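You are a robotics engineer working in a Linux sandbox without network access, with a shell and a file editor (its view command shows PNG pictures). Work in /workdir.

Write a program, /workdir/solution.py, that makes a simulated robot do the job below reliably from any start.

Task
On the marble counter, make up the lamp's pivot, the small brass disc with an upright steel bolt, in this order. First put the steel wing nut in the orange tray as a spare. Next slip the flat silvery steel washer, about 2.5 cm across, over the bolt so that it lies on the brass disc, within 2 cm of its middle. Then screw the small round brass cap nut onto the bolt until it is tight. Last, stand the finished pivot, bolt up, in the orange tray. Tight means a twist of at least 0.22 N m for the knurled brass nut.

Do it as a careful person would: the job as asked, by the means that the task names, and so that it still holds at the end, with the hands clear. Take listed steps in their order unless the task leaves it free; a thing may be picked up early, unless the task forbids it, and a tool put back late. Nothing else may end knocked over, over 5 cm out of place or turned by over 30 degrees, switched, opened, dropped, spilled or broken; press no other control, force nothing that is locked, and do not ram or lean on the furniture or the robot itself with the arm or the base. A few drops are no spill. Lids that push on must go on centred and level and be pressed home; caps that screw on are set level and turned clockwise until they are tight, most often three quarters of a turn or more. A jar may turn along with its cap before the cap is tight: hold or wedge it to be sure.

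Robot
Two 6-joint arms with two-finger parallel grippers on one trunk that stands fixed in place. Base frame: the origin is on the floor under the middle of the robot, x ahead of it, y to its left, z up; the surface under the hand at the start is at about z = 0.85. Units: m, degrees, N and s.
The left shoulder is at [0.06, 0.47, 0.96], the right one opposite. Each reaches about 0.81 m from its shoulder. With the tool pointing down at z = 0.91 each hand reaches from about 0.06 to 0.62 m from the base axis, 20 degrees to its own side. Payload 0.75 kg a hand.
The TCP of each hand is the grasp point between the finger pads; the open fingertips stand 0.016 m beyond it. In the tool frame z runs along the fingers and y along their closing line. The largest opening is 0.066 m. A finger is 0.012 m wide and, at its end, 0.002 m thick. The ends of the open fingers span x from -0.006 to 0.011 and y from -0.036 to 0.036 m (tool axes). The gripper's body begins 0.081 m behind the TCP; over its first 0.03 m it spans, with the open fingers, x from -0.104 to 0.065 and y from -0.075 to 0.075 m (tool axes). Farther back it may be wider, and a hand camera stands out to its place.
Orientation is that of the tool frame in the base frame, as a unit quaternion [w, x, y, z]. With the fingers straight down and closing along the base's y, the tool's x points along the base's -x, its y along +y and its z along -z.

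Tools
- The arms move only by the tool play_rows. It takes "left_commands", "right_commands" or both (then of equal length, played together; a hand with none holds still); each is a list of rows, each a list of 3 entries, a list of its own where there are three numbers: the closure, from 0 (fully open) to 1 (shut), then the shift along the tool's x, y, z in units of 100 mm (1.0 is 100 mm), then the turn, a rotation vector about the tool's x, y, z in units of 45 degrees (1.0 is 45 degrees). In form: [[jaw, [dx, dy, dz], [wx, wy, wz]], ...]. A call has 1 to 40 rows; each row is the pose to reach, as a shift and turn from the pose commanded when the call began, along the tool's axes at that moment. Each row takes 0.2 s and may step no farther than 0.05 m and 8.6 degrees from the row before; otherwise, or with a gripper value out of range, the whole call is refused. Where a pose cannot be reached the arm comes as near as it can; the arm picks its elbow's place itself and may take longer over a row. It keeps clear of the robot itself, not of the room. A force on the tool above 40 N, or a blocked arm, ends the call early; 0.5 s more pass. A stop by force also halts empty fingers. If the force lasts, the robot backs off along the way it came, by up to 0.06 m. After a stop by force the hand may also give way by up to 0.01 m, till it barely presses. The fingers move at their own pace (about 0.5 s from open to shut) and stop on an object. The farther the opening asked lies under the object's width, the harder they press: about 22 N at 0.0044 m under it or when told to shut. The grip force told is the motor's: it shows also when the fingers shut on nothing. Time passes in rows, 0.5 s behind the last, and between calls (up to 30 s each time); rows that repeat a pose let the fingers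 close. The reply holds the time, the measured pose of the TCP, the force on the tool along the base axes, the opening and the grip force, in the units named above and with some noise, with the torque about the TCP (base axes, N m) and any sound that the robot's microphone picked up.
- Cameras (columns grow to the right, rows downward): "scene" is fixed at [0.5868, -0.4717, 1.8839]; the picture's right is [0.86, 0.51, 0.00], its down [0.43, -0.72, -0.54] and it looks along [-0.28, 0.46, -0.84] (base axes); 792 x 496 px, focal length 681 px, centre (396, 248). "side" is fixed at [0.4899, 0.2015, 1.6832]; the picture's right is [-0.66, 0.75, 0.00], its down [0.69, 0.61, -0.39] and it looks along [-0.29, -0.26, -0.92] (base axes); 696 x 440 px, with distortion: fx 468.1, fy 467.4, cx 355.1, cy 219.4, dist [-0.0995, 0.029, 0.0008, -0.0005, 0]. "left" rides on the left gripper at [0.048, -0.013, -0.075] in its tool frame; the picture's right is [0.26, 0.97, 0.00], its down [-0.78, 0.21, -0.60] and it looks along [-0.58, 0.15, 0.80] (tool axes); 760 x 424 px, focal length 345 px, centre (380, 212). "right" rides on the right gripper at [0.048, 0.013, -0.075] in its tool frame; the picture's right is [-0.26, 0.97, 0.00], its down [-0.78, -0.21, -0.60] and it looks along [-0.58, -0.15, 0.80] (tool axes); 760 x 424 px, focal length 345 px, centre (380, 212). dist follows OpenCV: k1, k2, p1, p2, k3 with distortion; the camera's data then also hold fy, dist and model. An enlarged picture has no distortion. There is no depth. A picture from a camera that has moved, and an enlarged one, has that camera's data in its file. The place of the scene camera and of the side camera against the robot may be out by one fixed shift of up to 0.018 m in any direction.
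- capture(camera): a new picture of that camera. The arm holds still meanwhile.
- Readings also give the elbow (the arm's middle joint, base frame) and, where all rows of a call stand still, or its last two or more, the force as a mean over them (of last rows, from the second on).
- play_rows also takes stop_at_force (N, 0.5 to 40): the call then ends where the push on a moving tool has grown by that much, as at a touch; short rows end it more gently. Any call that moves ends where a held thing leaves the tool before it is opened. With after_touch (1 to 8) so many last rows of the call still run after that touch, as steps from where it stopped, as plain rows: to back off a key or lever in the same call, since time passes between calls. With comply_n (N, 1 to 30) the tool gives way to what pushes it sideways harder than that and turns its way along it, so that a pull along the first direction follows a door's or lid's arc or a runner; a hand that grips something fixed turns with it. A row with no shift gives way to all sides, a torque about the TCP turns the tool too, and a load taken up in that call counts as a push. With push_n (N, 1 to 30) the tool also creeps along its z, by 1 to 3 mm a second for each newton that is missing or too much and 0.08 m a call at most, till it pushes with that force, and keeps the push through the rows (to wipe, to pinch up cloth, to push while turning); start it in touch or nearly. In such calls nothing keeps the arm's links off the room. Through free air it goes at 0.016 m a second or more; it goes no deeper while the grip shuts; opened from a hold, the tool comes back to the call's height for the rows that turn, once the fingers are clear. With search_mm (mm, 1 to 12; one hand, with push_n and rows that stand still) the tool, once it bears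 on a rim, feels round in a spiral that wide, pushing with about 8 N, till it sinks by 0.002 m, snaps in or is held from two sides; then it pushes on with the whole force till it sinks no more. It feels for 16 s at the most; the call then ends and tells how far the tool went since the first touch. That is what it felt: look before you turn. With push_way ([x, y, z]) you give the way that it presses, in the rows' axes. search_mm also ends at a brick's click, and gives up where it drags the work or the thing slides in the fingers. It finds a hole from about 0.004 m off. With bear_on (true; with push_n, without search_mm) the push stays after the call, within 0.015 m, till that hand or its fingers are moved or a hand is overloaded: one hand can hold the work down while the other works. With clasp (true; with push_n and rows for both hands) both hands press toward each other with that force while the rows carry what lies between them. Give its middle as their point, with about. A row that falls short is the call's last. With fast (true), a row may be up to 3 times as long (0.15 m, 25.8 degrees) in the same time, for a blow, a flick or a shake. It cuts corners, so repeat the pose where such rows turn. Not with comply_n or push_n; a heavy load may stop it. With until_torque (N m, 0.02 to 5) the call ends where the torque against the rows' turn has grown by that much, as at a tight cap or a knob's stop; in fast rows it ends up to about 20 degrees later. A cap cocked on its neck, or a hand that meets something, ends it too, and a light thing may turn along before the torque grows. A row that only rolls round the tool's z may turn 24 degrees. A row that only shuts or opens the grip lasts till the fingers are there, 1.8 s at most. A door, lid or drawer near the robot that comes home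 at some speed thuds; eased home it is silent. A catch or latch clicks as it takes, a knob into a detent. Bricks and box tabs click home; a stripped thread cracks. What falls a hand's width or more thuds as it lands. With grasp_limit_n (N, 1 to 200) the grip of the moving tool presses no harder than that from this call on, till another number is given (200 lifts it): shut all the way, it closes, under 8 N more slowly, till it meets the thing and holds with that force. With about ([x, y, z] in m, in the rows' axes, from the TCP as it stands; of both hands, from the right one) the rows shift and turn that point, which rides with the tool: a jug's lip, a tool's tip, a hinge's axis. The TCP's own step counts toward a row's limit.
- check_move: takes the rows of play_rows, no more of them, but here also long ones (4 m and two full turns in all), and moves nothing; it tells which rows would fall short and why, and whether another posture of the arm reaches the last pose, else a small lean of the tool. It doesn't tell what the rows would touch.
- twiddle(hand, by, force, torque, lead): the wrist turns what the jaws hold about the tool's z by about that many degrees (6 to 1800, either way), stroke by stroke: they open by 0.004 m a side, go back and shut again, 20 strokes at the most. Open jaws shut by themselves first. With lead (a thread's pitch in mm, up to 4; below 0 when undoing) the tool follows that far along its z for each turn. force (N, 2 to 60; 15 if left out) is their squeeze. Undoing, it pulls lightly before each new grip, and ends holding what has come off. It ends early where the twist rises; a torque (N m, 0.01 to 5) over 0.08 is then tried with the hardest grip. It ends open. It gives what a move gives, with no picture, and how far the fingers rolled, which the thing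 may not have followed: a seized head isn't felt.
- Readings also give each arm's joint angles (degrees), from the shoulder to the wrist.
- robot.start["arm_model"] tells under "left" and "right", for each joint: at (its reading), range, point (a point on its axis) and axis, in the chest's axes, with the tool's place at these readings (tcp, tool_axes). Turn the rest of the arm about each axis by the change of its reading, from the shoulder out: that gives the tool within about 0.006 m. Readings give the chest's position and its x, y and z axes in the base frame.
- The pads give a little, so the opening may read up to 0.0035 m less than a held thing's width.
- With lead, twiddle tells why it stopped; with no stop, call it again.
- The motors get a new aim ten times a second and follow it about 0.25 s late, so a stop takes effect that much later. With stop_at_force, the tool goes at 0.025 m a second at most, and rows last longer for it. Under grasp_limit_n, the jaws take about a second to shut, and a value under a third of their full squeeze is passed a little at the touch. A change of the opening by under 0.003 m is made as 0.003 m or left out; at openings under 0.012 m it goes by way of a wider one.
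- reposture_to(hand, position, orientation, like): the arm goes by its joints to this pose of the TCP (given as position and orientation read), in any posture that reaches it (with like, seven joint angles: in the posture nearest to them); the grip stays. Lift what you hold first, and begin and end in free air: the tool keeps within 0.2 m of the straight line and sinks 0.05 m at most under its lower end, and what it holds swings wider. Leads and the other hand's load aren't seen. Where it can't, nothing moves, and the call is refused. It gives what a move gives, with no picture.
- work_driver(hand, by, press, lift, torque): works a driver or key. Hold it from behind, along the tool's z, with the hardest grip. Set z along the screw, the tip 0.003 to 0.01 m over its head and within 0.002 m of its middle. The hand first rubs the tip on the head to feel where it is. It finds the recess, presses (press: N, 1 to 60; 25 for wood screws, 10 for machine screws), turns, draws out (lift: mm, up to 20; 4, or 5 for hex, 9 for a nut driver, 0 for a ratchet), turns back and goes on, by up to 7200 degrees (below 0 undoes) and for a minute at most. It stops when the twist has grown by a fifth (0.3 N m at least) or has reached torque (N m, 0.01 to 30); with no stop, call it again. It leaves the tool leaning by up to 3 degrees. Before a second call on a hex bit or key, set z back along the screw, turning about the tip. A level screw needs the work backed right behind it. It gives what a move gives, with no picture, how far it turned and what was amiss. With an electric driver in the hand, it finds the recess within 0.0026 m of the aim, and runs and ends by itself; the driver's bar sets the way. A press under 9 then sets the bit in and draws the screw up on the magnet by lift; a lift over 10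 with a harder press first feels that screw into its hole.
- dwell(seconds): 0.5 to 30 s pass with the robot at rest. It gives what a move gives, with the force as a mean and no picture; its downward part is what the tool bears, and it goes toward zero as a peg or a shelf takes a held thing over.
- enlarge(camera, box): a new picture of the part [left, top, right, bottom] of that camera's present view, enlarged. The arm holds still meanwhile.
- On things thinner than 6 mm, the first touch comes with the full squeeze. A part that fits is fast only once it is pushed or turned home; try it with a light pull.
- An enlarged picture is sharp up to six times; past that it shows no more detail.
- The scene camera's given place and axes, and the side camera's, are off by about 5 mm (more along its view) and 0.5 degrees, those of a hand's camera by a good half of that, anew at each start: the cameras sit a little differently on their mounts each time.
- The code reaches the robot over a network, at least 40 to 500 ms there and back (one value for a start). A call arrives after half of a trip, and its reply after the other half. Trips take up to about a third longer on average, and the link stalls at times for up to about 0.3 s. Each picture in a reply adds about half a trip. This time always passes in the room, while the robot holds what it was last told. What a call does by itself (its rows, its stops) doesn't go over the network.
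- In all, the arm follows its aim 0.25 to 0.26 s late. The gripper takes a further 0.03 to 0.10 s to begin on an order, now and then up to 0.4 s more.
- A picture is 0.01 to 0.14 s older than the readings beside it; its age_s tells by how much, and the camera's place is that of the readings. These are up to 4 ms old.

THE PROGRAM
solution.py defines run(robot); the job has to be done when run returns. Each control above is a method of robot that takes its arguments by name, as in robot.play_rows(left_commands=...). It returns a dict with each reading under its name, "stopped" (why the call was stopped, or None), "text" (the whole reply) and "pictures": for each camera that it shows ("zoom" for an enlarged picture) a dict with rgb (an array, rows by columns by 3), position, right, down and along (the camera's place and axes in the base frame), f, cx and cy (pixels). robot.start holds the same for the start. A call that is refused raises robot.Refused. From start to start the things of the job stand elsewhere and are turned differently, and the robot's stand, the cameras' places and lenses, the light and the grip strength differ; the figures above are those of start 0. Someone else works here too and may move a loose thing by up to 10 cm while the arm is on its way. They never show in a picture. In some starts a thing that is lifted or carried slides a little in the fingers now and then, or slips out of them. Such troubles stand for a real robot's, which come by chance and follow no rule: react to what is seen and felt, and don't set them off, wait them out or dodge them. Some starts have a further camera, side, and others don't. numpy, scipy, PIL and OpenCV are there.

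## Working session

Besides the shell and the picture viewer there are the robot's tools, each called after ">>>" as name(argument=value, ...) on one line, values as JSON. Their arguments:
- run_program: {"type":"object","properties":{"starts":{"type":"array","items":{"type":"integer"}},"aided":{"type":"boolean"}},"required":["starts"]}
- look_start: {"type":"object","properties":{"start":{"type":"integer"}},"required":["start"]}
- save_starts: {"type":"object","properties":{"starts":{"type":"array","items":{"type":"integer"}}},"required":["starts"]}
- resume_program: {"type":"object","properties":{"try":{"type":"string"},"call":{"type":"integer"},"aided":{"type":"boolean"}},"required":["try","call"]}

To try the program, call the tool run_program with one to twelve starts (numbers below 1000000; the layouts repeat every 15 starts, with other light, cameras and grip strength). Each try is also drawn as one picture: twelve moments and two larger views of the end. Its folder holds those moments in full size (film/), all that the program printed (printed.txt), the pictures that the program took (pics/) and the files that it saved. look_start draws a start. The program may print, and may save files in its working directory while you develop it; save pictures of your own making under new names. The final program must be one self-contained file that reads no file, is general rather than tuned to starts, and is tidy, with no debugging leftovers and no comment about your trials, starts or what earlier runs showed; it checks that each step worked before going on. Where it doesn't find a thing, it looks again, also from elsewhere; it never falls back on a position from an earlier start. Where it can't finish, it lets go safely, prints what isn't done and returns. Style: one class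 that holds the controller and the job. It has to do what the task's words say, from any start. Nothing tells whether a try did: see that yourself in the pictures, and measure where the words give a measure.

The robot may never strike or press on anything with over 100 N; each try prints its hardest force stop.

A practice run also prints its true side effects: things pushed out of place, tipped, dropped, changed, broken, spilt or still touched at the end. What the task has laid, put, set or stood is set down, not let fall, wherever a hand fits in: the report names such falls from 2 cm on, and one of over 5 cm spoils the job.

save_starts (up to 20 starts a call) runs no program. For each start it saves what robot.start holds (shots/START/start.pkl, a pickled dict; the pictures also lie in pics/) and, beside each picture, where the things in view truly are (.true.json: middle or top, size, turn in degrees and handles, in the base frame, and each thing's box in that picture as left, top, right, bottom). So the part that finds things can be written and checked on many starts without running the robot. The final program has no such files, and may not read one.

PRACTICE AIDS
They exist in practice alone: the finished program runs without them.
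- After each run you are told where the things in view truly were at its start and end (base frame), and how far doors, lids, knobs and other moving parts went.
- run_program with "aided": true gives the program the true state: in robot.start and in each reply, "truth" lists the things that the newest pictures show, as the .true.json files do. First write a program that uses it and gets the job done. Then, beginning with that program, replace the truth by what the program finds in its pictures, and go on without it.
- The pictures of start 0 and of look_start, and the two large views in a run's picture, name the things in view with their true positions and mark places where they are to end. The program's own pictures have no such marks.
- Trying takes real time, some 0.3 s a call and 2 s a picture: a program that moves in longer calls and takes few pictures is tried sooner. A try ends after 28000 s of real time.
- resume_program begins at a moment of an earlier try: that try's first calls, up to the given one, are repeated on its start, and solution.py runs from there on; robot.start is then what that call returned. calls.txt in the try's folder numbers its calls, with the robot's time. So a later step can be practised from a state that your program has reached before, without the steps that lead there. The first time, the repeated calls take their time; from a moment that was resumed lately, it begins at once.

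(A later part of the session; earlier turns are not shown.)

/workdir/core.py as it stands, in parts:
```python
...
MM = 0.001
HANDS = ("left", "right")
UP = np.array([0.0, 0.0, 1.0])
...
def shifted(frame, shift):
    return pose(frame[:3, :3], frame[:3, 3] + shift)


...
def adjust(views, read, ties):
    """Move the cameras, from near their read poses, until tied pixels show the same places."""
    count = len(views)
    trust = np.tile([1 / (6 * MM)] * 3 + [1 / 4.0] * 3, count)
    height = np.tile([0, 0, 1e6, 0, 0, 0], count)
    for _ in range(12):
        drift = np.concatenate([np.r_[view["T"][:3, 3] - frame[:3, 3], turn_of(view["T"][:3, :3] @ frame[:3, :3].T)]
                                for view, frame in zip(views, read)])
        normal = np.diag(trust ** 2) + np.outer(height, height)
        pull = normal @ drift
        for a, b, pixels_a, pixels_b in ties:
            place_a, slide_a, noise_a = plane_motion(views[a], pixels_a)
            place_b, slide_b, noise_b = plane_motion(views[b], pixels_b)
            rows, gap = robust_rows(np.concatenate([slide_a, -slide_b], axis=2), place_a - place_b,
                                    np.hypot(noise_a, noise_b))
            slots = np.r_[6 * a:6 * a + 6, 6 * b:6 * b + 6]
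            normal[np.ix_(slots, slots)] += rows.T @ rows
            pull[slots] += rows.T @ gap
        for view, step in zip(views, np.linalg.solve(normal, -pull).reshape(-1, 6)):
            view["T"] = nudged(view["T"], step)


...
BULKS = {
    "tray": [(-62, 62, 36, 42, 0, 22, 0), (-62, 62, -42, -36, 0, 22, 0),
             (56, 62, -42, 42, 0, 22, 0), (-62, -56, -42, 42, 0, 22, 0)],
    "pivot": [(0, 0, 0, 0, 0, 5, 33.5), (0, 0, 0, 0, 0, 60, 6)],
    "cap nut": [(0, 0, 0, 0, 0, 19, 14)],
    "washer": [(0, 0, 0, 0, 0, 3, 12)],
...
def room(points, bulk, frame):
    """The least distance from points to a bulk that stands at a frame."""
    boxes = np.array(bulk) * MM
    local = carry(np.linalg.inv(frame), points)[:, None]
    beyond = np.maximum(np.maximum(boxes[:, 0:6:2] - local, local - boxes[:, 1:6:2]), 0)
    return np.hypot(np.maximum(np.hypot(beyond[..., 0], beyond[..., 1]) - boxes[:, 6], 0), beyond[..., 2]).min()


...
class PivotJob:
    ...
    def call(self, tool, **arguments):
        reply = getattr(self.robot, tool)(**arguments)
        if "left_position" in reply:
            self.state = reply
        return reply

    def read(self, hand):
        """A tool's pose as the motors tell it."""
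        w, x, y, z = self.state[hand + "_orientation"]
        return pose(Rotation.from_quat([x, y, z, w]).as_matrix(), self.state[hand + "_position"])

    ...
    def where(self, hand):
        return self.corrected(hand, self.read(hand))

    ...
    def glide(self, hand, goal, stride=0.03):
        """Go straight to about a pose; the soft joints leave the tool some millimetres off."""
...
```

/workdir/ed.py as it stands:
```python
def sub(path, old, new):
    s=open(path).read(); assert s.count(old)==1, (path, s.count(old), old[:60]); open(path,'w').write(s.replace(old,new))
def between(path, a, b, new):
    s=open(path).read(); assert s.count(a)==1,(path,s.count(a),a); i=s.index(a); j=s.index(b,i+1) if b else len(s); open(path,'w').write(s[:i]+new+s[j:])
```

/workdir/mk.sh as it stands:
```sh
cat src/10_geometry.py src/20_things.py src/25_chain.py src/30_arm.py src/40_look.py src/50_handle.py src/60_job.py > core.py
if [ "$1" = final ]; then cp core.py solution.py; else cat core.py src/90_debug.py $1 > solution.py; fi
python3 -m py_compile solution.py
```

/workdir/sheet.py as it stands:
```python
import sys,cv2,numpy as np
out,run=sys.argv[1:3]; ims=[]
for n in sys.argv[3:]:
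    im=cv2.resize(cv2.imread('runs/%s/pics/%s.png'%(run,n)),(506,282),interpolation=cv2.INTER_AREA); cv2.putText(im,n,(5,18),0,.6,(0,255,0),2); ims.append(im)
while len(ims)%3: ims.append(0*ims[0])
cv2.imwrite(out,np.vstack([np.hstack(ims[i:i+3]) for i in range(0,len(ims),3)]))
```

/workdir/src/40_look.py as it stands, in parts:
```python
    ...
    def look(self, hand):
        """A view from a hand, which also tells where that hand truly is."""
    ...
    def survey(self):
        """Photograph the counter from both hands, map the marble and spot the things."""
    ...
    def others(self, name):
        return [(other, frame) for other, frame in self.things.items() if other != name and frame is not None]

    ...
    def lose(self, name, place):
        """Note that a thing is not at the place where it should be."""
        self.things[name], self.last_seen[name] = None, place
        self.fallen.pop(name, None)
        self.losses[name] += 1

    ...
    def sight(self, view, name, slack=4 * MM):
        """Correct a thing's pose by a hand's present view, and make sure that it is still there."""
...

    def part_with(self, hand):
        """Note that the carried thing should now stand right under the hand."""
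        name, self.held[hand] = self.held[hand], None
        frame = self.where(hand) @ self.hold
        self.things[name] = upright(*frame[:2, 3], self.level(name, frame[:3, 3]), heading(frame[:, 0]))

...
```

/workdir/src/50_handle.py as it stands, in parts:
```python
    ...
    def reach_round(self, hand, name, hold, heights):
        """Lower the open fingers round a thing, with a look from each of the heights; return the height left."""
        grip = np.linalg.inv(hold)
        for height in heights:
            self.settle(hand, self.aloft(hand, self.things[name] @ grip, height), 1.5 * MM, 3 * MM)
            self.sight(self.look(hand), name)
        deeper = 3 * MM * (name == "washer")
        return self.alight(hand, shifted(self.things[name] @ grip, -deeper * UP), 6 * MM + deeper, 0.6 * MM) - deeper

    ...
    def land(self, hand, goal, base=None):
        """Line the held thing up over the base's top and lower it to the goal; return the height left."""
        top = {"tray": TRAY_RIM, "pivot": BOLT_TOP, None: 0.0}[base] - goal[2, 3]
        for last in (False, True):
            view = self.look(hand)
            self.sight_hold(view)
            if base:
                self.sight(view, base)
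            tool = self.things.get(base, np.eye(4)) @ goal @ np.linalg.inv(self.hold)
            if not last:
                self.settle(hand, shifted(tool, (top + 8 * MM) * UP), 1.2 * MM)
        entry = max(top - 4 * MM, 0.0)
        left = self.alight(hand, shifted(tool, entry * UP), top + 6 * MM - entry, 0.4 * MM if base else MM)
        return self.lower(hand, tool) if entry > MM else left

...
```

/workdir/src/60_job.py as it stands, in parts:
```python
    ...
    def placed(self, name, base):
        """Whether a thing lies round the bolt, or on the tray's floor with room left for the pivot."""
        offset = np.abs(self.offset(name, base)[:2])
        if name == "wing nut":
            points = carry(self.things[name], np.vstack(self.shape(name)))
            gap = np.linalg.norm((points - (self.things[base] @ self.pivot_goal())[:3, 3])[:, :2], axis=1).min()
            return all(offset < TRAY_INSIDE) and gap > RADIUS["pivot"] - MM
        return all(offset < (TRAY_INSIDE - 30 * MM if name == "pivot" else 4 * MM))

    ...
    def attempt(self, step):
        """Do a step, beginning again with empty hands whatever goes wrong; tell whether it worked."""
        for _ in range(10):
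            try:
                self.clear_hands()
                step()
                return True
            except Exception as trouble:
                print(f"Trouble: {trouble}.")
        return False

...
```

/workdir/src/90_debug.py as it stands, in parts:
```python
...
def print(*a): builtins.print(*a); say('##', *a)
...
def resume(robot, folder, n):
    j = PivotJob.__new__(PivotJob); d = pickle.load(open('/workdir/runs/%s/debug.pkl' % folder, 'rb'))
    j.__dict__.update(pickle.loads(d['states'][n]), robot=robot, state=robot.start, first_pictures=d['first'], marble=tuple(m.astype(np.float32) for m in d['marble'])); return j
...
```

>>> run_program(starts=[2010,2011,2012,2013,2014,2015,2016,2018,2020,2021,2022,2024], aided=false)

```text
start 2010: the program ran to its end; ended at 869 s after 721 calls; force stops 0; side effects: none; picture: runs/033_start2010/film.png
truly, at the start (base frame, m): wing nut middle [0.332, 0.106, 0.86], turned 119.0 degrees; orange sponge dish middle [0.351, -0.04, 0.861], turned 51.0 degrees; washer middle [0.429, 0.06, 0.851], turned 166.0 degrees; brass pivot disc middle [0.451, 0.174, 0.88], turned 19.0 degrees; orange sponge dish top [0.351, -0.04, 0.853], turned 51.0 degrees; knurled brass nut middle [0.38, 0.2, 0.859], turned -90.0 degrees; plywood offcut middle [0.353, -0.302, 0.856], turned -90.0 degrees; lamp arm middle [0.533, 0.338, 0.882], turned -172.0 degrees; lamp arm middle [0.523, 0.418, 0.882], turned -166.0 degrees; crumpled clear wrapper middle [0.65, 0.083, 0.854]; two-pin lamp plug middle [0.649, 0.257, 0.857], turned -90.0 degrees
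truly, at the end (base frame, m): wing nut middle [0.372, -0.015, 0.863], turned 143.0 degrees; orange sponge dish middle [0.35, -0.04, 0.861], turned 51.0 degrees; washer middle [0.339, -0.05, 0.86], turned -97.0 degrees; brass pivot disc middle [0.338, -0.051, 0.884], turned 97.0 degrees; orange sponge dish top [0.35, -0.04, 0.853], turned 51.0 degrees; plywood offcut middle [0.353, -0.302, 0.856], turned -90.0 degrees; lamp arm middle [0.523, 0.418, 0.882], turned -166.0 degrees; lamp arm middle [0.533, 0.338, 0.882], turned -172.0 degrees; knurled brass nut middle [0.338, -0.051, 0.912], turned 28.0 degrees; white carrier bag middle [0.485, 0.599, 0.877]; heat gun middle [0.472, 0.7, 0.881], turned -98.0 degrees
truly, parts that move: left cupboard door turns from 0 (shut) to 100 (open) degrees: 2.2 at the start, 2.2 to 2.2 on the way, 2.2 at the end
Done: find the things.
Done: put the wing nut in the tray.
Done: slip the washer over the bolt.
Twist on the cap nut: 0.39 N m.
Done: screw the cap nut tight.
Done: stand the pivot in the tray.
Done: see that both stand in the tray.

start 2011: the program ran to its end; ended at 907 s after 732 calls; force stops 0; side effects: none; picture: runs/033_start2011/film.png
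truly, at the start (base frame, m): wing nut middle [0.37, 0.029, 0.86], turned 112.0 degrees; orange sponge dish middle [0.338, -0.083, 0.861], turned -166.0 degrees; washer middle [0.283, 0.155, 0.851], turned 48.0 degrees; brass pivot disc middle [0.392, 0.106, 0.88], turned -68.0 degrees; orange sponge dish top [0.338, -0.083, 0.853], turned -166.0 degrees; knurled brass nut middle [0.33, 0.2, 0.859], turned -90.0 degrees; lamp arm middle [0.483, 0.338, 0.882], turned -172.0 degrees; lamp arm middle [0.473, 0.418, 0.882], turned -166.0 degrees; plywood offcut middle [0.303, -0.302, 0.856], turned -90.0 degrees; two-pin lamp plug middle [0.599, 0.256, 0.857], turned -90.0 degrees; brass hub cover middle [0.652, 0.362, 0.913], turned -172.0 degrees; crumpled clear wrapper middle [0.6, 0.083, 0.854]; long brown board middle [0.681, 0.25, 0.877], turned -75.0 degrees; wood block middle [0.666, 0.013, 0.861], turned -90.0 degrees; white carrier bag middle [0.435, 0.599, 0.877]
truly, at the end (base frame, m): wing nut middle [0.303, -0.09, 0.863], turned 59.0 degrees; orange sponge dish middle [0.337, -0.083, 0.861], turned -166.0 degrees; washer middle [0.353, -0.077, 0.86], turned 160.0 degrees; brass pivot disc middle [0.353, -0.078, 0.884], turned 37.0 degrees; orange sponge dish top [0.337, -0.083, 0.853], turned -166.0 degrees; plywood offcut middle [0.303, -0.302, 0.856], turned -90.0 degrees; lamp arm middle [0.473, 0.418, 0.882], turned -166.0 degrees; lamp arm middle [0.483, 0.338, 0.882], turned -172.0 degrees; white carrier bag middle [0.435, 0.599, 0.877]; knurled brass nut middle [0.353, -0.078, 0.913], turned -178.0 degrees; two-pin lamp plug middle [0.599, 0.256, 0.857], turned -90.0 degrees; brass hub cover middle [0.652, 0.362, 0.913], turned -172.0 degrees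; heat gun middle [0.422, 0.7, 0.881], turned -98.0 degrees; heat gun cord middle [0.279, 0.433, 0.585]
truly, parts that move: left cupboard door turns from 0 (shut) to 100 (open) degrees: 2.2 at the start, 2.2 to 2.2 on the way, 2.2 at the end
Done: find the things.
Trouble: the wing nut is not where it was expected.
Done: put the wing nut in the tray.
Done: slip the washer over the bolt.
Twist on the cap nut: 0.38 N m.
Done: screw the cap nut tight.
Done: stand the pivot in the tray.
Done: see that both stand in the tray.

start 2012: the program ran to its end; ended at 1007 s after 644 calls; force stops 0; side effects: none; picture: runs/033_start2012/film.png
truly, at the start (base frame, m): wing nut middle [0.328, -0.04, 0.86], turned -89.0 degrees; orange sponge dish middle [0.464, -0.086, 0.861], turned -105.0 degrees; washer middle [0.432, 0.075, 0.851], turned -77.0 degrees; brass pivot disc middle [0.478, 0.142, 0.88], turned -9.0 degrees; orange sponge dish top [0.464, -0.086, 0.853], turned -105.0 degrees; knurled brass nut middle [0.38, 0.15, 0.859], turned -90.0 degrees; lamp arm middle [0.533, 0.288, 0.882], turned -172.0 degrees; lamp arm middle [0.523, 0.368, 0.882], turned -166.0 degrees; plywood offcut middle [0.353, -0.352, 0.856], turned -90.0 degrees; two-pin lamp plug middle [0.649, 0.206, 0.857], turned -90.0 degrees; crumpled clear wrapper middle [0.65, 0.033, 0.854]; brass hub cover middle [0.702, 0.312, 0.913], turned -172.0 degrees; white carrier bag middle [0.485, 0.549, 0.877]
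truly, at the end (base frame, m): wing nut middle [0.457, -0.118, 0.863], turned 165.0 degrees; orange sponge dish middle [0.464, -0.086, 0.861], turned -105.0 degrees; washer middle [0.467, -0.072, 0.86], turned -82.0 degrees; brass pivot disc middle [0.466, -0.072, 0.884], turned -17.0 degrees; orange sponge dish top [0.464, -0.086, 0.853], turned -105.0 degrees; plywood offcut middle [0.353, -0.352, 0.856], turned -90.0 degrees; lamp arm middle [0.523, 0.368, 0.882], turned -166.0 degrees; white carrier bag middle [0.485, 0.549, 0.877]; lamp arm middle [0.533, 0.288, 0.882], turned -172.0 degrees; knurled brass nut middle [0.466, -0.072, 0.912], turned 75.0 degrees; heat gun middle [0.472, 0.65, 0.881], turned -98.0 degrees; heat gun cord middle [0.329, 0.383, 0.585]
Done: find the things.
Done: put the wing nut in the tray.
Done: slip the washer over the bolt.
Twist on the cap nut: 0.38 N m.
Done: screw the cap nut tight.
Done: stand the pivot in the tray.
Done: see that both stand in the tray.

start 2013: the program ran to its end; ended at 871 s after 677 calls; force stops 0; side effects: none; picture: runs/033_start2013/film.png
truly, at the start (base frame, m): wing nut middle [0.447, 0.071, 0.86], turned -148.0 degrees; orange sponge dish middle [0.332, -0.063, 0.861], turned 88.0 degrees; washer middle [0.367, 0.043, 0.851], turned -88.0 degrees; brass pivot disc middle [0.408, 0.17, 0.88], turned -119.0 degrees; orange sponge dish top [0.332, -0.063, 0.853], turned 88.0 degrees; knurled brass nut middle [0.33, 0.2, 0.859], turned -90.0 degrees; lamp arm middle [0.483, 0.338, 0.882], turned -172.0 degrees; lamp arm middle [0.473, 0.418, 0.882], turned -166.0 degrees; two-pin lamp plug middle [0.599, 0.256, 0.857], turned -90.0 degrees; plywood offcut middle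 [0.303, -0.302, 0.856], turned -90.0 degrees; brass hub cover middle [0.652, 0.362, 0.913], turned -172.0 degrees; crumpled clear wrapper middle [0.6, 0.083, 0.854]; long brown board middle [0.681, 0.25, 0.877], turned -75.0 degrees; white carrier bag middle [0.435, 0.599, 0.877]; pale wood strip middle [0.74, 0.185, 0.884], turned -77.0 degrees; black lamp lead middle [0.749, 0.295, 0.888]
truly, at the end (base frame, m): wing nut middle [0.335, -0.034, 0.863], turned 133.0 degrees; orange sponge dish middle [0.333, -0.064, 0.861], turned 88.0 degrees; washer middle [0.332, -0.08, 0.86], turned -101.0 degrees; brass pivot disc middle [0.331, -0.081, 0.884], turned -148.0 degrees; orange sponge dish top [0.333, -0.064, 0.853], turned 88.0 degrees; plywood offcut middle [0.303, -0.302, 0.856], turned -90.0 degrees; lamp arm middle [0.473, 0.418, 0.882], turned -166.0 degrees; lamp arm middle [0.483, 0.338, 0.882], turned -172.0 degrees; knurled brass nut middle [0.331, -0.081, 0.913], turned 55.0 degrees; brass hub cover middle [0.652, 0.362, 0.913], turned -172.0 degrees; heat gun cord middle [0.279, 0.433, 0.585]
truly, parts that move: left cupboard door turns from 0 (shut) to 100 (open) degrees: 2.2 at the start, 2.2 to 2.2 on the way, 2.2 at the end
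Done: find the things.
Trouble: the wing nut is not where it was expected.
Done: put the wing nut in the tray.
Done: slip the washer over the bolt.
Twist on the cap nut: 0.34 N m.
Done: screw the cap nut tight.
Done: stand the pivot in the tray.
Done: see that both stand in the tray.

start 2014: the program ran to its end; ended at 825 s after 674 calls; force stops 0; side effects: none; picture: runs/033_start2014/film.png
truly, at the start (base frame, m): wing nut middle [0.291, 0.191, 0.86], turned -35.0 degrees; orange sponge dish middle [0.4, 0.016, 0.861], turned 178.0 degrees; washer middle [0.27, 0.118, 0.851], turned -120.0 degrees; brass pivot disc middle [0.39, 0.142, 0.88], turned 141.0 degrees; orange sponge dish top [0.4, 0.016, 0.853], turned 178.0 degrees; knurled brass nut middle [0.33, 0.25, 0.859], turned -90.0 degrees; lamp arm middle [0.483, 0.388, 0.882], turned -172.0 degrees; lamp arm middle [0.473, 0.468, 0.882], turned -166.0 degrees; plywood offcut middle [0.303, -0.252, 0.856], turned -90.0 degrees; two-pin lamp plug middle [0.599, 0.306, 0.857], turned -90.0 degrees; brass hub cover middle [0.652, 0.412, 0.913], turned -172.0 degrees; crumpled clear wrapper middle [0.6, 0.133, 0.854]; long brown board middle [0.681, 0.3, 0.877], turned -75.0 degrees; white carrier bag middle [0.435, 0.649, 0.877]; pale wood strip middle [0.74, 0.235, 0.884], turned -77.0 degrees; black lamp lead middle [0.749, 0.345, 0.888]
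truly, at the end (base frame, m): wing nut middle [0.369, 0.016, 0.863], turned -47.0 degrees; orange sponge dish middle [0.4, 0.016, 0.861], turned 178.0 degrees; washer middle [0.414, 0.017, 0.86], turned -162.0 degrees; brass pivot disc middle [0.413, 0.017, 0.884], turned 85.0 degrees; orange sponge dish top [0.4, 0.016, 0.853], turned 178.0 degrees; plywood offcut middle [0.303, -0.252, 0.856], turned -90.0 degrees; lamp arm middle [0.483, 0.388, 0.882], turned -172.0 degrees; lamp arm middle [0.473, 0.468, 0.882], turned -166.0 degrees; white carrier bag middle [0.435, 0.649, 0.877]; two-pin lamp plug middle [0.599, 0.306, 0.857], turned -90.0 degrees; knurled brass nut middle [0.413, 0.017, 0.912], turned 115.0 degrees; brass hub cover middle [0.652, 0.412, 0.913], turned -172.0 degrees
Done: find the things.
Done: put the wing nut in the tray.
Done: slip the washer over the bolt.
Twist on the cap nut: 0.44 N m.
Done: screw the cap nut tight.
Done: stand the pivot in the tray.
Done: see that both stand in the tray.

start 2015: the program ran to its end; ended at 904 s after 655 calls; force stops 0; side effects: none; picture: runs/033_start2015/film.png
truly, at the start (base frame, m): wing nut middle [0.287, 0.005, 0.86], turned -102.0 degrees; orange sponge dish middle [0.417, -0.096, 0.861], turned -82.0 degrees; washer middle [0.444, 0.1, 0.851], turned 129.0 degrees; brass pivot disc middle [0.416, 0.187, 0.88], turned -178.0 degrees; orange sponge dish top [0.417, -0.096, 0.853], turned -82.0 degrees; knurled brass nut middle [0.33, 0.2, 0.859], turned -90.0 degrees; lamp arm middle [0.483, 0.338, 0.882], turned -172.0 degrees; lamp arm middle [0.473, 0.418, 0.882], turned -166.0 degrees; plywood offcut middle [0.303, -0.302, 0.856], turned -90.0 degrees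; two-pin lamp plug middle [0.599, 0.257, 0.857], turned -90.0 degrees; brass hub cover middle [0.652, 0.362, 0.913], turned -172.0 degrees; crumpled clear wrapper middle [0.6, 0.083, 0.854]; long brown board middle [0.681, 0.25, 0.877], turned -75.0 degrees; white carrier bag middle [0.435, 0.599, 0.877]; wood block middle [0.666, 0.013, 0.861], turned -90.0 degrees; short batten middle [0.595, 0.535, 0.861], turned -75.0 degrees
truly, at the end (base frame, m): wing nut middle [0.421, -0.129, 0.863], turned -171.0 degrees; orange sponge dish middle [0.417, -0.096, 0.861], turned -82.0 degrees; washer middle [0.416, -0.08, 0.86], turned 108.0 degrees; brass pivot disc middle [0.415, -0.081, 0.884], turned 157.0 degrees; orange sponge dish top [0.417, -0.096, 0.853], turned -82.0 degrees; plywood offcut middle [0.303, -0.302, 0.856], turned -90.0 degrees; lamp arm middle [0.473, 0.418, 0.882], turned -166.0 degrees; lamp arm middle [0.483, 0.338, 0.882], turned -172.0 degrees; white carrier bag middle [0.435, 0.599, 0.877]; knurled brass nut middle [0.415, -0.081, 0.912], turned 58.0 degrees; two-pin lamp plug middle [0.599, 0.257, 0.857], turned -90.0 degrees; brass hub cover middle [0.652, 0.362, 0.913], turned -172.0 degrees; heat gun middle [0.422, 0.7, 0.881], turned -98.0 degrees; heat gun cord middle [0.279, 0.433, 0.585]
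Done: find the things.
Done: put the wing nut in the tray.
Done: slip the washer over the bolt.
Twist on the cap nut: 0.41 N m.
Done: screw the cap nut tight.
Done: stand the pivot in the tray.
Done: see that both stand in the tray.

start 2016: the program ran to its end; ended at 721 s after 603 calls; force stops 0; side effects: none; picture: runs/033_start2016/film.png
truly, at the start (base frame, m): wing nut middle [0.3, 0.063, 0.86], turned -13.0 degrees; orange sponge dish middle [0.413, -0.071, 0.861], turned 72.0 degrees; washer middle [0.284, 0.168, 0.851], turned 144.0 degrees; brass pivot disc middle [0.369, 0.126, 0.88], turned -94.0 degrees; orange sponge dish top [0.413, -0.071, 0.853], turned 72.0 degrees; knurled brass nut middle [0.33, 0.2, 0.859], turned -90.0 degrees; lamp arm middle [0.483, 0.338, 0.882], turned -172.0 degrees; lamp arm middle [0.473, 0.418, 0.882], turned -166.0 degrees; plywood offcut middle [0.303, -0.302, 0.856], turned -90.0 degrees; two-pin lamp plug middle [0.599, 0.257, 0.857], turned -90.0 degrees; brass hub cover middle [0.652, 0.362, 0.913], turned -172.0 degrees; crumpled clear wrapper middle [0.6, 0.083, 0.854]; long brown board middle [0.681, 0.25, 0.877], turned -75.0 degrees; white carrier bag middle [0.435, 0.599, 0.877]; wood block middle [0.666, 0.013, 0.861], turned -90.0 degrees
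truly, at the end (base frame, m): wing nut middle [0.425, -0.04, 0.863], turned -63.0 degrees; orange sponge dish middle [0.413, -0.071, 0.861], turned 72.0 degrees; washer middle [0.408, -0.089, 0.86], turned 121.0 degrees; brass pivot disc middle [0.407, -0.089, 0.884], turned -131.0 degrees; orange sponge dish top [0.413, -0.071, 0.853], turned 72.0 degrees; plywood offcut middle [0.303, -0.302, 0.856], turned -90.0 degrees; lamp arm middle [0.473, 0.418, 0.882], turned -166.0 degrees; lamp arm middle [0.483, 0.338, 0.882], turned -172.0 degrees; white carrier bag middle [0.435, 0.599, 0.877]; knurled brass nut middle [0.407, -0.089, 0.913], turned 39.0 degrees; two-pin lamp plug middle [0.599, 0.257, 0.857], turned -90.0 degrees; brass hub cover middle [0.652, 0.362, 0.913], turned -172.0 degrees; heat gun cord middle [0.279, 0.433, 0.585]
Done: find the things.
Done: put the wing nut in the tray.
Done: slip the washer over the bolt.
Twist on the cap nut: 0.35 N m.
Done: screw the cap nut tight.
Done: stand the pivot in the tray.
Done: see that both stand in the tray.

start 2018: the program ran to its end; ended at 1004 s after 735 calls; force stops 0; side effects: none; picture: runs/033_start2018/film.png
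truly, at the start (base frame, m): wing nut middle [0.28, -0.047, 0.86], turned -72.0 degrees; orange sponge dish middle [0.38, -0.07, 0.861], turned 0.0 degrees; washer middle [0.345, 0.008, 0.851], turned -21.0 degrees; brass pivot disc middle [0.372, 0.136, 0.88], turned 90.0 degrees; orange sponge dish top [0.38, -0.07, 0.853], turned 0.0 degrees; knurled brass nut middle [0.33, 0.2, 0.859], turned -90.0 degrees; lamp arm middle [0.483, 0.338, 0.882], turned -172.0 degrees; lamp arm middle [0.473, 0.418, 0.882], turned -166.0 degrees; plywood offcut middle [0.303, -0.302, 0.856], turned -90.0 degrees; two-pin lamp plug middle [0.599, 0.256, 0.857], turned -90.0 degrees; crumpled clear wrapper middle [0.6, 0.083, 0.854]; brass hub cover middle [0.652, 0.362, 0.913], turned -172.0 degrees; long brown board middle [0.681, 0.25, 0.877], turned -75.0 degrees; white carrier bag middle [0.435, 0.599, 0.877]; pale wood strip middle [0.74, 0.185, 0.884], turned -77.0 degrees; wood block middle [0.666, 0.013, 0.861], turned -90.0 degrees
truly, at the end (base frame, m): wing nut middle [0.348, -0.071, 0.863], turned -89.0 degrees; orange sponge dish middle [0.38, -0.07, 0.861], turned 0.0 degrees; washer middle [0.396, -0.071, 0.86], turned -80.0 degrees; brass pivot disc middle [0.395, -0.07, 0.884], turned 18.0 degrees; orange sponge dish top [0.38, -0.07, 0.853], turned 0.0 degrees; plywood offcut middle [0.303, -0.302, 0.856], turned -90.0 degrees; lamp arm middle [0.473, 0.418, 0.882], turned -166.0 degrees; lamp arm middle [0.483, 0.338, 0.882], turned -172.0 degrees; white carrier bag middle [0.435, 0.599, 0.877]; knurled brass nut middle [0.395, -0.07, 0.912], turned 3.0 degrees; two-pin lamp plug middle [0.599, 0.256, 0.857], turned -90.0 degrees; brass hub cover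 middle [0.652, 0.362, 0.913], turned -172.0 degrees; heat gun middle [0.422, 0.7, 0.881], turned -98.0 degrees; heat gun cord middle [0.279, 0.433, 0.585]
truly, parts that move: left cupboard door turns from 0 (shut) to 100 (open) degrees: 2.2 at the start, 2.2 to 2.2 on the way, 2.2 at the end
Done: find the things.
Done: put the wing nut in the tray.
Done: slip the washer over the bolt.
Twist on the cap nut: 0.39 N m.
Done: screw the cap nut tight.
Done: stand the pivot in the tray.
Done: see that both stand in the tray.

start 2020: the program ran to its end; ended at 1113 s after 908 calls; force stops 0; side effects: none; picture: runs/033_start2020/film.png
truly, at the start (base frame, m): wing nut middle [0.469, 0.02, 0.86], turned -163.0 degrees; orange sponge dish middle [0.362, -0.136, 0.861], turned 95.0 degrees; washer middle [0.327, 0.099, 0.851], turned -135.0 degrees; brass pivot disc middle [0.454, 0.099, 0.88], turned -40.0 degrees; orange sponge dish top [0.362, -0.136, 0.853], turned 95.0 degrees; knurled brass nut middle [0.38, 0.15, 0.859], turned -90.0 degrees; plywood offcut middle [0.353, -0.352, 0.856], turned -90.0 degrees; lamp arm middle [0.533, 0.288, 0.882], turned -172.0 degrees; lamp arm middle [0.523, 0.368, 0.882], turned -166.0 degrees
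truly, at the end (base frame, m): wing nut middle [0.366, -0.168, 0.863], turned 48.0 degrees; orange sponge dish middle [0.363, -0.136, 0.861], turned 95.0 degrees; washer middle [0.362, -0.119, 0.86], turned 169.0 degrees; brass pivot disc middle [0.362, -0.118, 0.884], turned -111.0 degrees; orange sponge dish top [0.363, -0.136, 0.853], turned 95.0 degrees; plywood offcut middle [0.353, -0.352, 0.856], turned -90.0 degrees; knurled brass nut middle [0.362, -0.118, 0.912], turned 9.0 degrees; lamp arm middle [0.523, 0.368, 0.882], turned -166.0 degrees; white carrier bag middle [0.485, 0.549, 0.877]; lamp arm middle [0.533, 0.288, 0.882], turned -172.0 degrees; heat gun middle [0.472, 0.65, 0.881], turned -98.0 degrees
truly, parts that move: left cupboard door turns from 0 (shut) to 100 (open) degrees: 2.2 at the start, 2.2 to 2.2 on the way, 2.2 at the end
Done: find the things.
Done: put the wing nut in the tray.
Done: slip the washer over the bolt.
Twist on the cap nut: 0.42 N m.
Done: screw the cap nut tight.
Done: stand the pivot in the tray.
Trouble: the pivot has missed its place.
Done: see that both stand in the tray.

start 2021: the program ran to its end; ended at 889 s after 684 calls; force stops 0; side effects: none; picture: runs/033_start2021/film.png
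truly, at the start (base frame, m): wing nut middle [0.274, 0.145, 0.86], turned -133.0 degrees; orange sponge dish middle [0.361, -0.093, 0.861], turned 9.0 degrees; washer middle [0.315, 0.085, 0.851], turned 63.0 degrees; brass pivot disc middle [0.401, 0.062, 0.88], turned 8.0 degrees; orange sponge dish top [0.361, -0.093, 0.853], turned 9.0 degrees; knurled brass nut middle [0.33, 0.2, 0.859], turned -90.0 degrees; plywood offcut middle [0.303, -0.302, 0.856], turned -90.0 degrees; lamp arm middle [0.483, 0.338, 0.882], turned -172.0 degrees; lamp arm middle [0.473, 0.418, 0.882], turned -166.0 degrees; two-pin lamp plug middle [0.599, 0.257, 0.857], turned -90.0 degrees; crumpled clear wrapper middle [0.6, 0.083, 0.854]; brass hub cover middle [0.652, 0.362, 0.913], turned -172.0 degrees; wood block middle [0.666, 0.013, 0.861], turned -90.0 degrees; long brown board middle [0.681, 0.25, 0.877], turned -75.0 degrees
truly, at the end (base frame, m): wing nut middle [0.393, -0.09, 0.863], turned 144.0 degrees; orange sponge dish middle [0.361, -0.093, 0.861], turned 9.0 degrees; washer middle [0.341, -0.093, 0.86], turned 68.0 degrees; brass pivot disc middle [0.342, -0.092, 0.884], turned -3.0 degrees; orange sponge dish top [0.361, -0.093, 0.853], turned 9.0 degrees; plywood offcut middle [0.303, -0.302, 0.856], turned -90.0 degrees; lamp arm middle [0.473, 0.418, 0.882], turned -166.0 degrees; lamp arm middle [0.483, 0.338, 0.882], turned -172.0 degrees; white carrier bag middle [0.435, 0.599, 0.877]; knurled brass nut middle [0.342, -0.092, 0.912], turned 56.0 degrees; two-pin lamp plug middle [0.599, 0.257, 0.857], turned -90.0 degrees; brass hub cover middle [0.652, 0.362, 0.913], turned -172.0 degrees; heat gun middle [0.422, 0.7, 0.881], turned -98.0 degrees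; heat gun cord middle [0.279, 0.433, 0.585]
truly, parts that move: left cupboard door turns from 0 (shut) to 100 (open) degrees: 2.2 at the start, 2.2 to 2.2 on the way, 2.2 at the end
Done: find the things.
Done: put the wing nut in the tray.
Done: slip the washer over the bolt.
Twist on the cap nut: 0.41 N m.
Done: screw the cap nut tight.
Done: stand the pivot in the tray.
Done: see that both stand in the tray.

start 2022: the program ran to its end; ended at 775 s after 628 calls; force stops 0; side effects: none; picture: runs/033_start2022/film.png
truly, at the start (base frame, m): wing nut middle [0.335, 0.047, 0.86], turned 123.0 degrees; orange sponge dish middle [0.412, -0.104, 0.861], turned -177.0 degrees; washer middle [0.284, 0.095, 0.851], turned 66.0 degrees; brass pivot disc middle [0.36, 0.127, 0.88], turned 122.0 degrees; orange sponge dish top [0.412, -0.104, 0.853], turned -177.0 degrees; knurled brass nut middle [0.33, 0.2, 0.859], turned -90.0 degrees; plywood offcut middle [0.303, -0.302, 0.856], turned -90.0 degrees; lamp arm middle [0.483, 0.338, 0.882], turned -172.0 degrees; lamp arm middle [0.473, 0.418, 0.882], turned -166.0 degrees; two-pin lamp plug middle [0.599, 0.256, 0.857], turned -90.0 degrees; crumpled clear wrapper middle [0.6, 0.083, 0.854]; wood block middle [0.666, 0.013, 0.861], turned -90.0 degrees; brass hub cover middle [0.652, 0.362, 0.913], turned -172.0 degrees
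truly, at the end (base frame, m): wing nut middle [0.381, -0.106, 0.863], turned 138.0 degrees; orange sponge dish middle [0.412, -0.104, 0.861], turned -177.0 degrees; washer middle [0.428, -0.104, 0.86], turned 44.0 degrees; brass pivot disc middle [0.427, -0.103, 0.884], turned 73.0 degrees; orange sponge dish top [0.412, -0.104, 0.853], turned -177.0 degrees; plywood offcut middle [0.303, -0.302, 0.856], turned -90.0 degrees; lamp arm middle [0.473, 0.418, 0.882], turned -166.0 degrees; lamp arm middle [0.483, 0.338, 0.882], turned -172.0 degrees; white carrier bag middle [0.435, 0.599, 0.877]; knurled brass nut middle [0.427, -0.103, 0.913], turned 24.0 degrees; two-pin lamp plug middle [0.599, 0.256, 0.857], turned -90.0 degrees; brass hub cover middle [0.652, 0.362, 0.913], turned -172.0 degrees; heat gun middle [0.422, 0.7, 0.881], turned -98.0 degrees; heat gun cord middle [0.279, 0.433, 0.585]
truly, parts that move: left cupboard door turns from 0 (shut) to 100 (open) degrees: 2.2 at the start, 2.2 to 2.2 on the way, 2.2 at the end
Done: find the things.
Done: put the wing nut in the tray.
Trouble: the washer is not where it was expected.
Done: slip the washer over the bolt.
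Twist on the cap nut: 0.37 N m.
Done: screw the cap nut tight.
Done: stand the pivot in the tray.
Done: see that both stand in the tray.

start 2024: the program ran to its end; ended at 1604 s after 983 calls; force stops 0; side effects: none; picture: runs/033_start2024/film.png
truly, at the start (base frame, m): wing nut middle [0.279, 0.029, 0.86], turned 155.0 degrees; orange sponge dish middle [0.378, -0.043, 0.861], turned 96.0 degrees; washer middle [0.384, 0.055, 0.851], turned -172.0 degrees; brass pivot disc middle [0.435, 0.116, 0.88], turned 62.0 degrees; orange sponge dish top [0.378, -0.043, 0.853], turned 96.0 degrees; knurled brass nut middle [0.33, 0.2, 0.859], turned -90.0 degrees; lamp arm middle [0.483, 0.338, 0.882], turned -172.0 degrees; lamp arm middle [0.473, 0.418, 0.882], turned -166.0 degrees; two-pin lamp plug middle [0.599, 0.256, 0.857], turned -90.0 degrees; plywood offcut middle [0.303, -0.302, 0.856], turned -90.0 degrees; crumpled clear wrapper middle [0.6, 0.083, 0.854]; brass hub cover middle [0.652, 0.362, 0.913], turned -172.0 degrees; long brown board middle [0.681, 0.25, 0.877], turned -75.0 degrees; wood block middle [0.666, 0.013, 0.861], turned -90.0 degrees; pale wood strip middle [0.74, 0.185, 0.884], turned -77.0 degrees; white carrier bag middle [0.435, 0.599, 0.877]
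truly, at the end (base frame, m): wing nut middle [0.373, -0.01, 0.863], turned 142.0 degrees; orange sponge dish middle [0.378, -0.043, 0.861], turned 96.0 degrees; washer middle [0.381, -0.061, 0.86], turned -35.0 degrees; brass pivot disc middle [0.38, -0.061, 0.884], turned 29.0 degrees; orange sponge dish top [0.378, -0.043, 0.853], turned 96.0 degrees; plywood offcut middle [0.303, -0.302, 0.856], turned -90.0 degrees; lamp arm middle [0.473, 0.418, 0.882], turned -166.0 degrees; lamp arm middle [0.483, 0.338, 0.882], turned -172.0 degrees; white carrier bag middle [0.435, 0.599, 0.877]; knurled brass nut middle [0.38, -0.061, 0.913], turned 49.0 degrees; two-pin lamp plug middle [0.599, 0.256, 0.857], turned -90.0 degrees; brass hub cover middle [0.652, 0.362, 0.913], turned -172.0 degrees; heat gun middle [0.422, 0.7, 0.881], turned -98.0 degrees; heat gun cord middle [0.279, 0.433, 0.585]
Done: find the things.
Done: put the wing nut in the tray.
Trouble: the washer has slipped from the fingers.
Trouble: the washer is not where it was expected.
Trouble: the washer is not where it was expected.
Trouble: the washer is not where it was expected.
Trouble: the washer is not where it was expected.
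Trouble: the washer is not where it was expected.
Trouble: the washer is not where it was expected.
Done: slip the washer over the bolt.
Twist on the cap nut: 0.38 N m.
Done: screw the cap nut tight.
Done: stand the pivot in the tray.
Done: see that both stand in the tray.
```

```bash
cd /workdir; ls runs/033_start2024/pics | grep png | sed 's/.png//;s/_left/l/;s/_right/r/;s/_zoom/z/' | sed -n 36,170p | tr '\n' ' '; echo; echo; ls runs/033_start2020/pics | grep png | sed 's/.png//;s/_left/l/;s/_right/r/;s/_zoom/z/' | tail -28 | tr '\n' ' '
```

```text
1026z 1027z 1036r 1037z 1038z 1041r 1042z 1043z 128l 129z 130z 134l 135z 139l 140z 143l 144z 171l 174l 175z 176z 177z 181l 182z 186l 187z 192l 193z 198l 204l 205z 206z 207z 212l 213z 217l 218z 221l 222z 228l 234l 235z 236z 239l 240z 241z 245l 246z 248z 252l 253z 258l 259z 262l 263z 268l 274l 275z 276z 277z 281l 282z 288l 289z 293l 294z 300l 305l 306z 307z 308z 312l 313z 318l 319z 322l 323z 328l 334l 335z 336z 339l 340z 341z 345l 346z 347z 353l 354z 358l 359z 363l 364z 386l 391l 403l 407l 408z 409z 410z 413l 414z 419l 420z 425l 426z 461l 462z 463z 466l 467z 468z 573l 574z 575z 578l 579z 584l 585z 589l 590z 605l 608l 609z 610z 614l 615z 616z 666l 667z 681l 682z 683z 687l 688z 

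803r 804z 805z 810r 811z 861r 862z 863z 866r 867z 868z 871r 872z 873z 876r 877z 881r 882z 886r 887z 910r 911z 915r 916z 917z 963r 964z 965z 
```

```bash
cd /workdir && python3 sheet.py /tmp/a.png 033_start2024 143_left 171_left 174_left 176_zoom 186_left 192_left 193_zoom 198_left 221_left 222_zoom 363_left 364_zoom; python3 sheet.py /tmp/b.png 033_start2020 861_right 862_zoom 863_zoom 866_right 867_zoom 871_right 872_zoom 873_zoom 963_right
```

```text
(no output)
```

View /tmp/a.png

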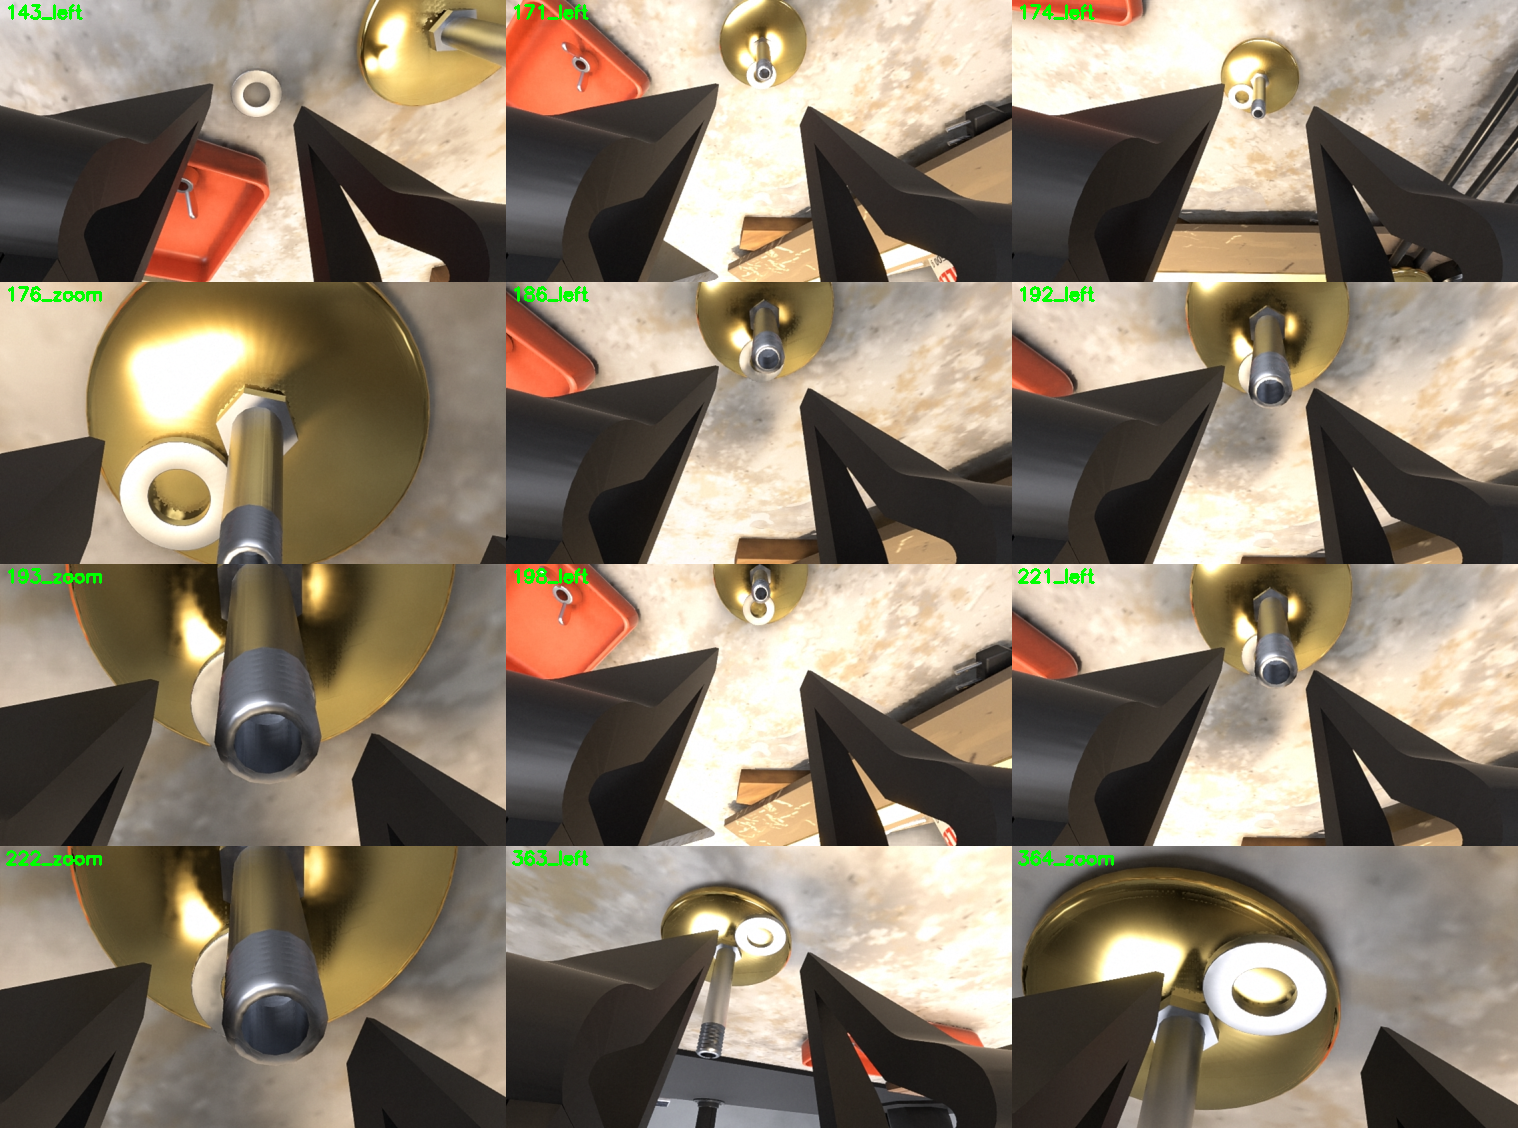

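View /tmp/b.png

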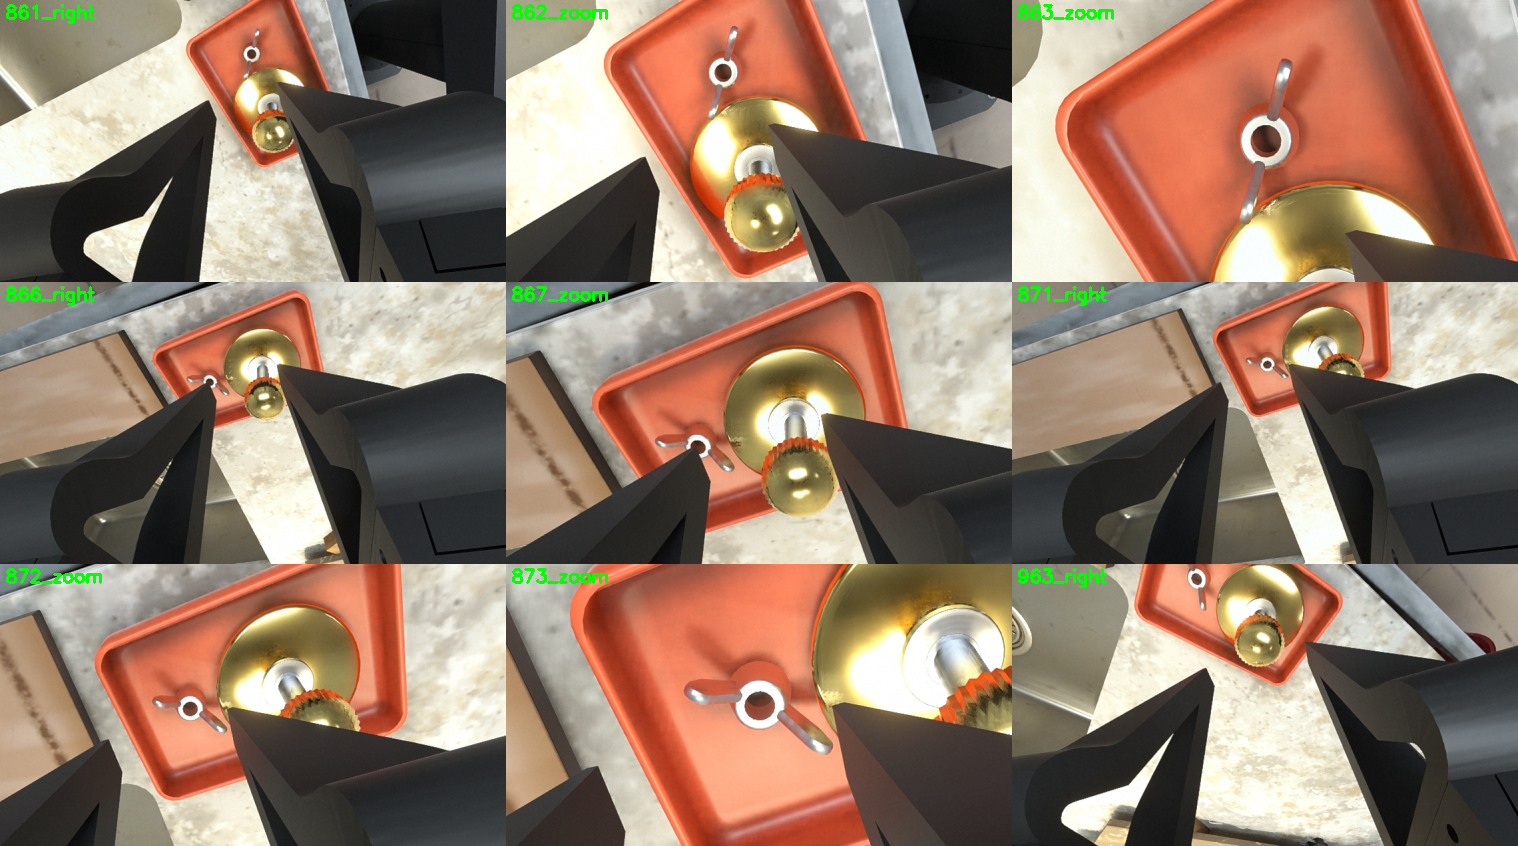

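```bash
cd /workdir && grep -A16 "^def refit" src/20_things.py; grep -A7 "^def unhidden" src/*.py | cut -d- -f2-; grep -n '"bolt end"' src/20_things.py; grep -A4 "^ALL_ROUND" src/20_things.py; python3 - <<'E'
import os
d='runs/033_start2024/'
pics=sorted((f for f in os.listdir(d+'pics') if f.endswith('png') and not f.startswith('000')),key=lambda f:int(f.split('_')[0]))
pc=[l.split() for l in open(d+'calls.txt') if l.split()[-1] in('capture','enlarge')]
print([(p,c[0]) for p,c in zip(pics,pc) if p.startswith(('171','174'))])
E
```

```text
def refit(name, views, frame, slack, fallen=None):
    """A thing's pose near a frame, on the same level; the fit's quality; how much was in view."""
    swing = {"tray": 1000, "wing nut": 4000}.get(name, 3000 if fallen else 0) * slack
    return fit(views, fallen or SHAPES[name], frame, [slack, slack, 0, 0, 0, swing])


def spot(name, views, allowed):
    """The pose of a thing that stands on the counter at an allowed place, or None."""
    best, best_quality = None, GOOD_FIT[name]
    for guess in tray_guesses(views) if name == "tray" else round_guesses(name, views, allowed):
        if name == "wing nut":
            guess = max((guess @ pose(turn([0, 0, yaw])) for yaw in range(0, 180, 5)), key=lambda frame: sum(
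                edge_scores(view, SHAPES[name], frame, frame[None], 0.5 * MM)[0][0] for view in views))
        frame, quality, seen = refit(name, views, guess, (12 if name == "tray" else 2.5) * MM)
        quality *= min(1.0, seen / 0.6)
        if quality > best_quality and allowed(frame[:3, 3]) and looks_like(name, views, frame):
            best, best_quality = frame, quality
src/20_things.py:def unhidden(view):
    """Where the picture shows no dark finger or arm."""
    if "unhidden" not in view:
        light = blur(view["rgb"].max(2), 1.0)
        dark = cv2.morphologyEx((light < 0.33 * np.percentile(light, 95)).astype(np.uint8),
                                cv2.MORPH_OPEN, np.ones((3, 3), np.uint8))
        _, labels = cv2.connectedComponents(dark)
        at_border = np.r_[labels[0], labels[-1], labels[:, 0], labels[:, -1]]
29:    "bolt end": [rings((3.0, 59.8))],
ALL_ROUND = {
    "pivot": SHAPES["pivot"] * 2 + [rings((5.2, 8), (5.4, 60))],
    "cap nut": SHAPES["cap nut"] * 2 + [rings((5.4, 0))[::-1]],
    "washer": [rings((11.85, 0), (11.85, 2.1)), rings((6.4, 2.1)), rings((6.4, 0))[::-1]],
    "wing nut": SHAPES["wing nut"] + [rings((7.2, 0), (5.95, 8.5)), rings((7.2, 0))[::-1], rings((3.55, 0))[::-1]],
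[('171_left.png', '143'), ('174_left.png', '146')]
```

```bash
cd /workdir && python3 - <<'E'
from ed import *
sub('src/50_handle.py','''            self.sight(self.look(hand), name)
        deeper''','''            view = self.look(hand)
            if not self.behind_bolt(view, name):
                self.sight(view, name)
        deeper''')
sub('src/40_look.py','''    def part_with(self, hand):
''','''    def behind_bolt(self, view, name):
        """Whether the bolt stands between a camera and another thing."""
        line = np.linspace(view["T"][:3, 3], self.things[name][:3, 3], 30)
        return any(room(line, BULKS["pivot"][1:], frame) < 3 * MM
                   for other, frame in self.others(name) if other == "pivot")

    def part_with(self, hand):
''')
sub('src/60_job.py','TRAY_INSIDE - 30 * MM','TRAY_INSIDE - 27 * MM')
sub('src/60_job.py','        for _ in range(10):\n            try:','        for _ in range(12):\n            try:')
E
cat > exp_hidden.py <<'E'

def prepare(robot):
    j = resume(robot, '032_start314', 0)
    for h in HANDS:
        s = j.state
        j.aim[h] = j.read(h)
        j.call("reposture_to", hand=h, position=s[h + "_position"], orientation=s[h + "_orientation"], like=s[h + "_joint angles"])
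    return j
def experiment(j):
    j.glide("left", shifted(j.where("left"), 0.04 * UP))
    j.survey()
    if j.things["washer"] is not None: j.things["washer"] = None
    j.lose("washer", j.things["pivot"][:3, 3])
    print(j.attempt(j.lay_washer))
E
sh mk.sh exp_hidden.py
```

```text
(no output)
```

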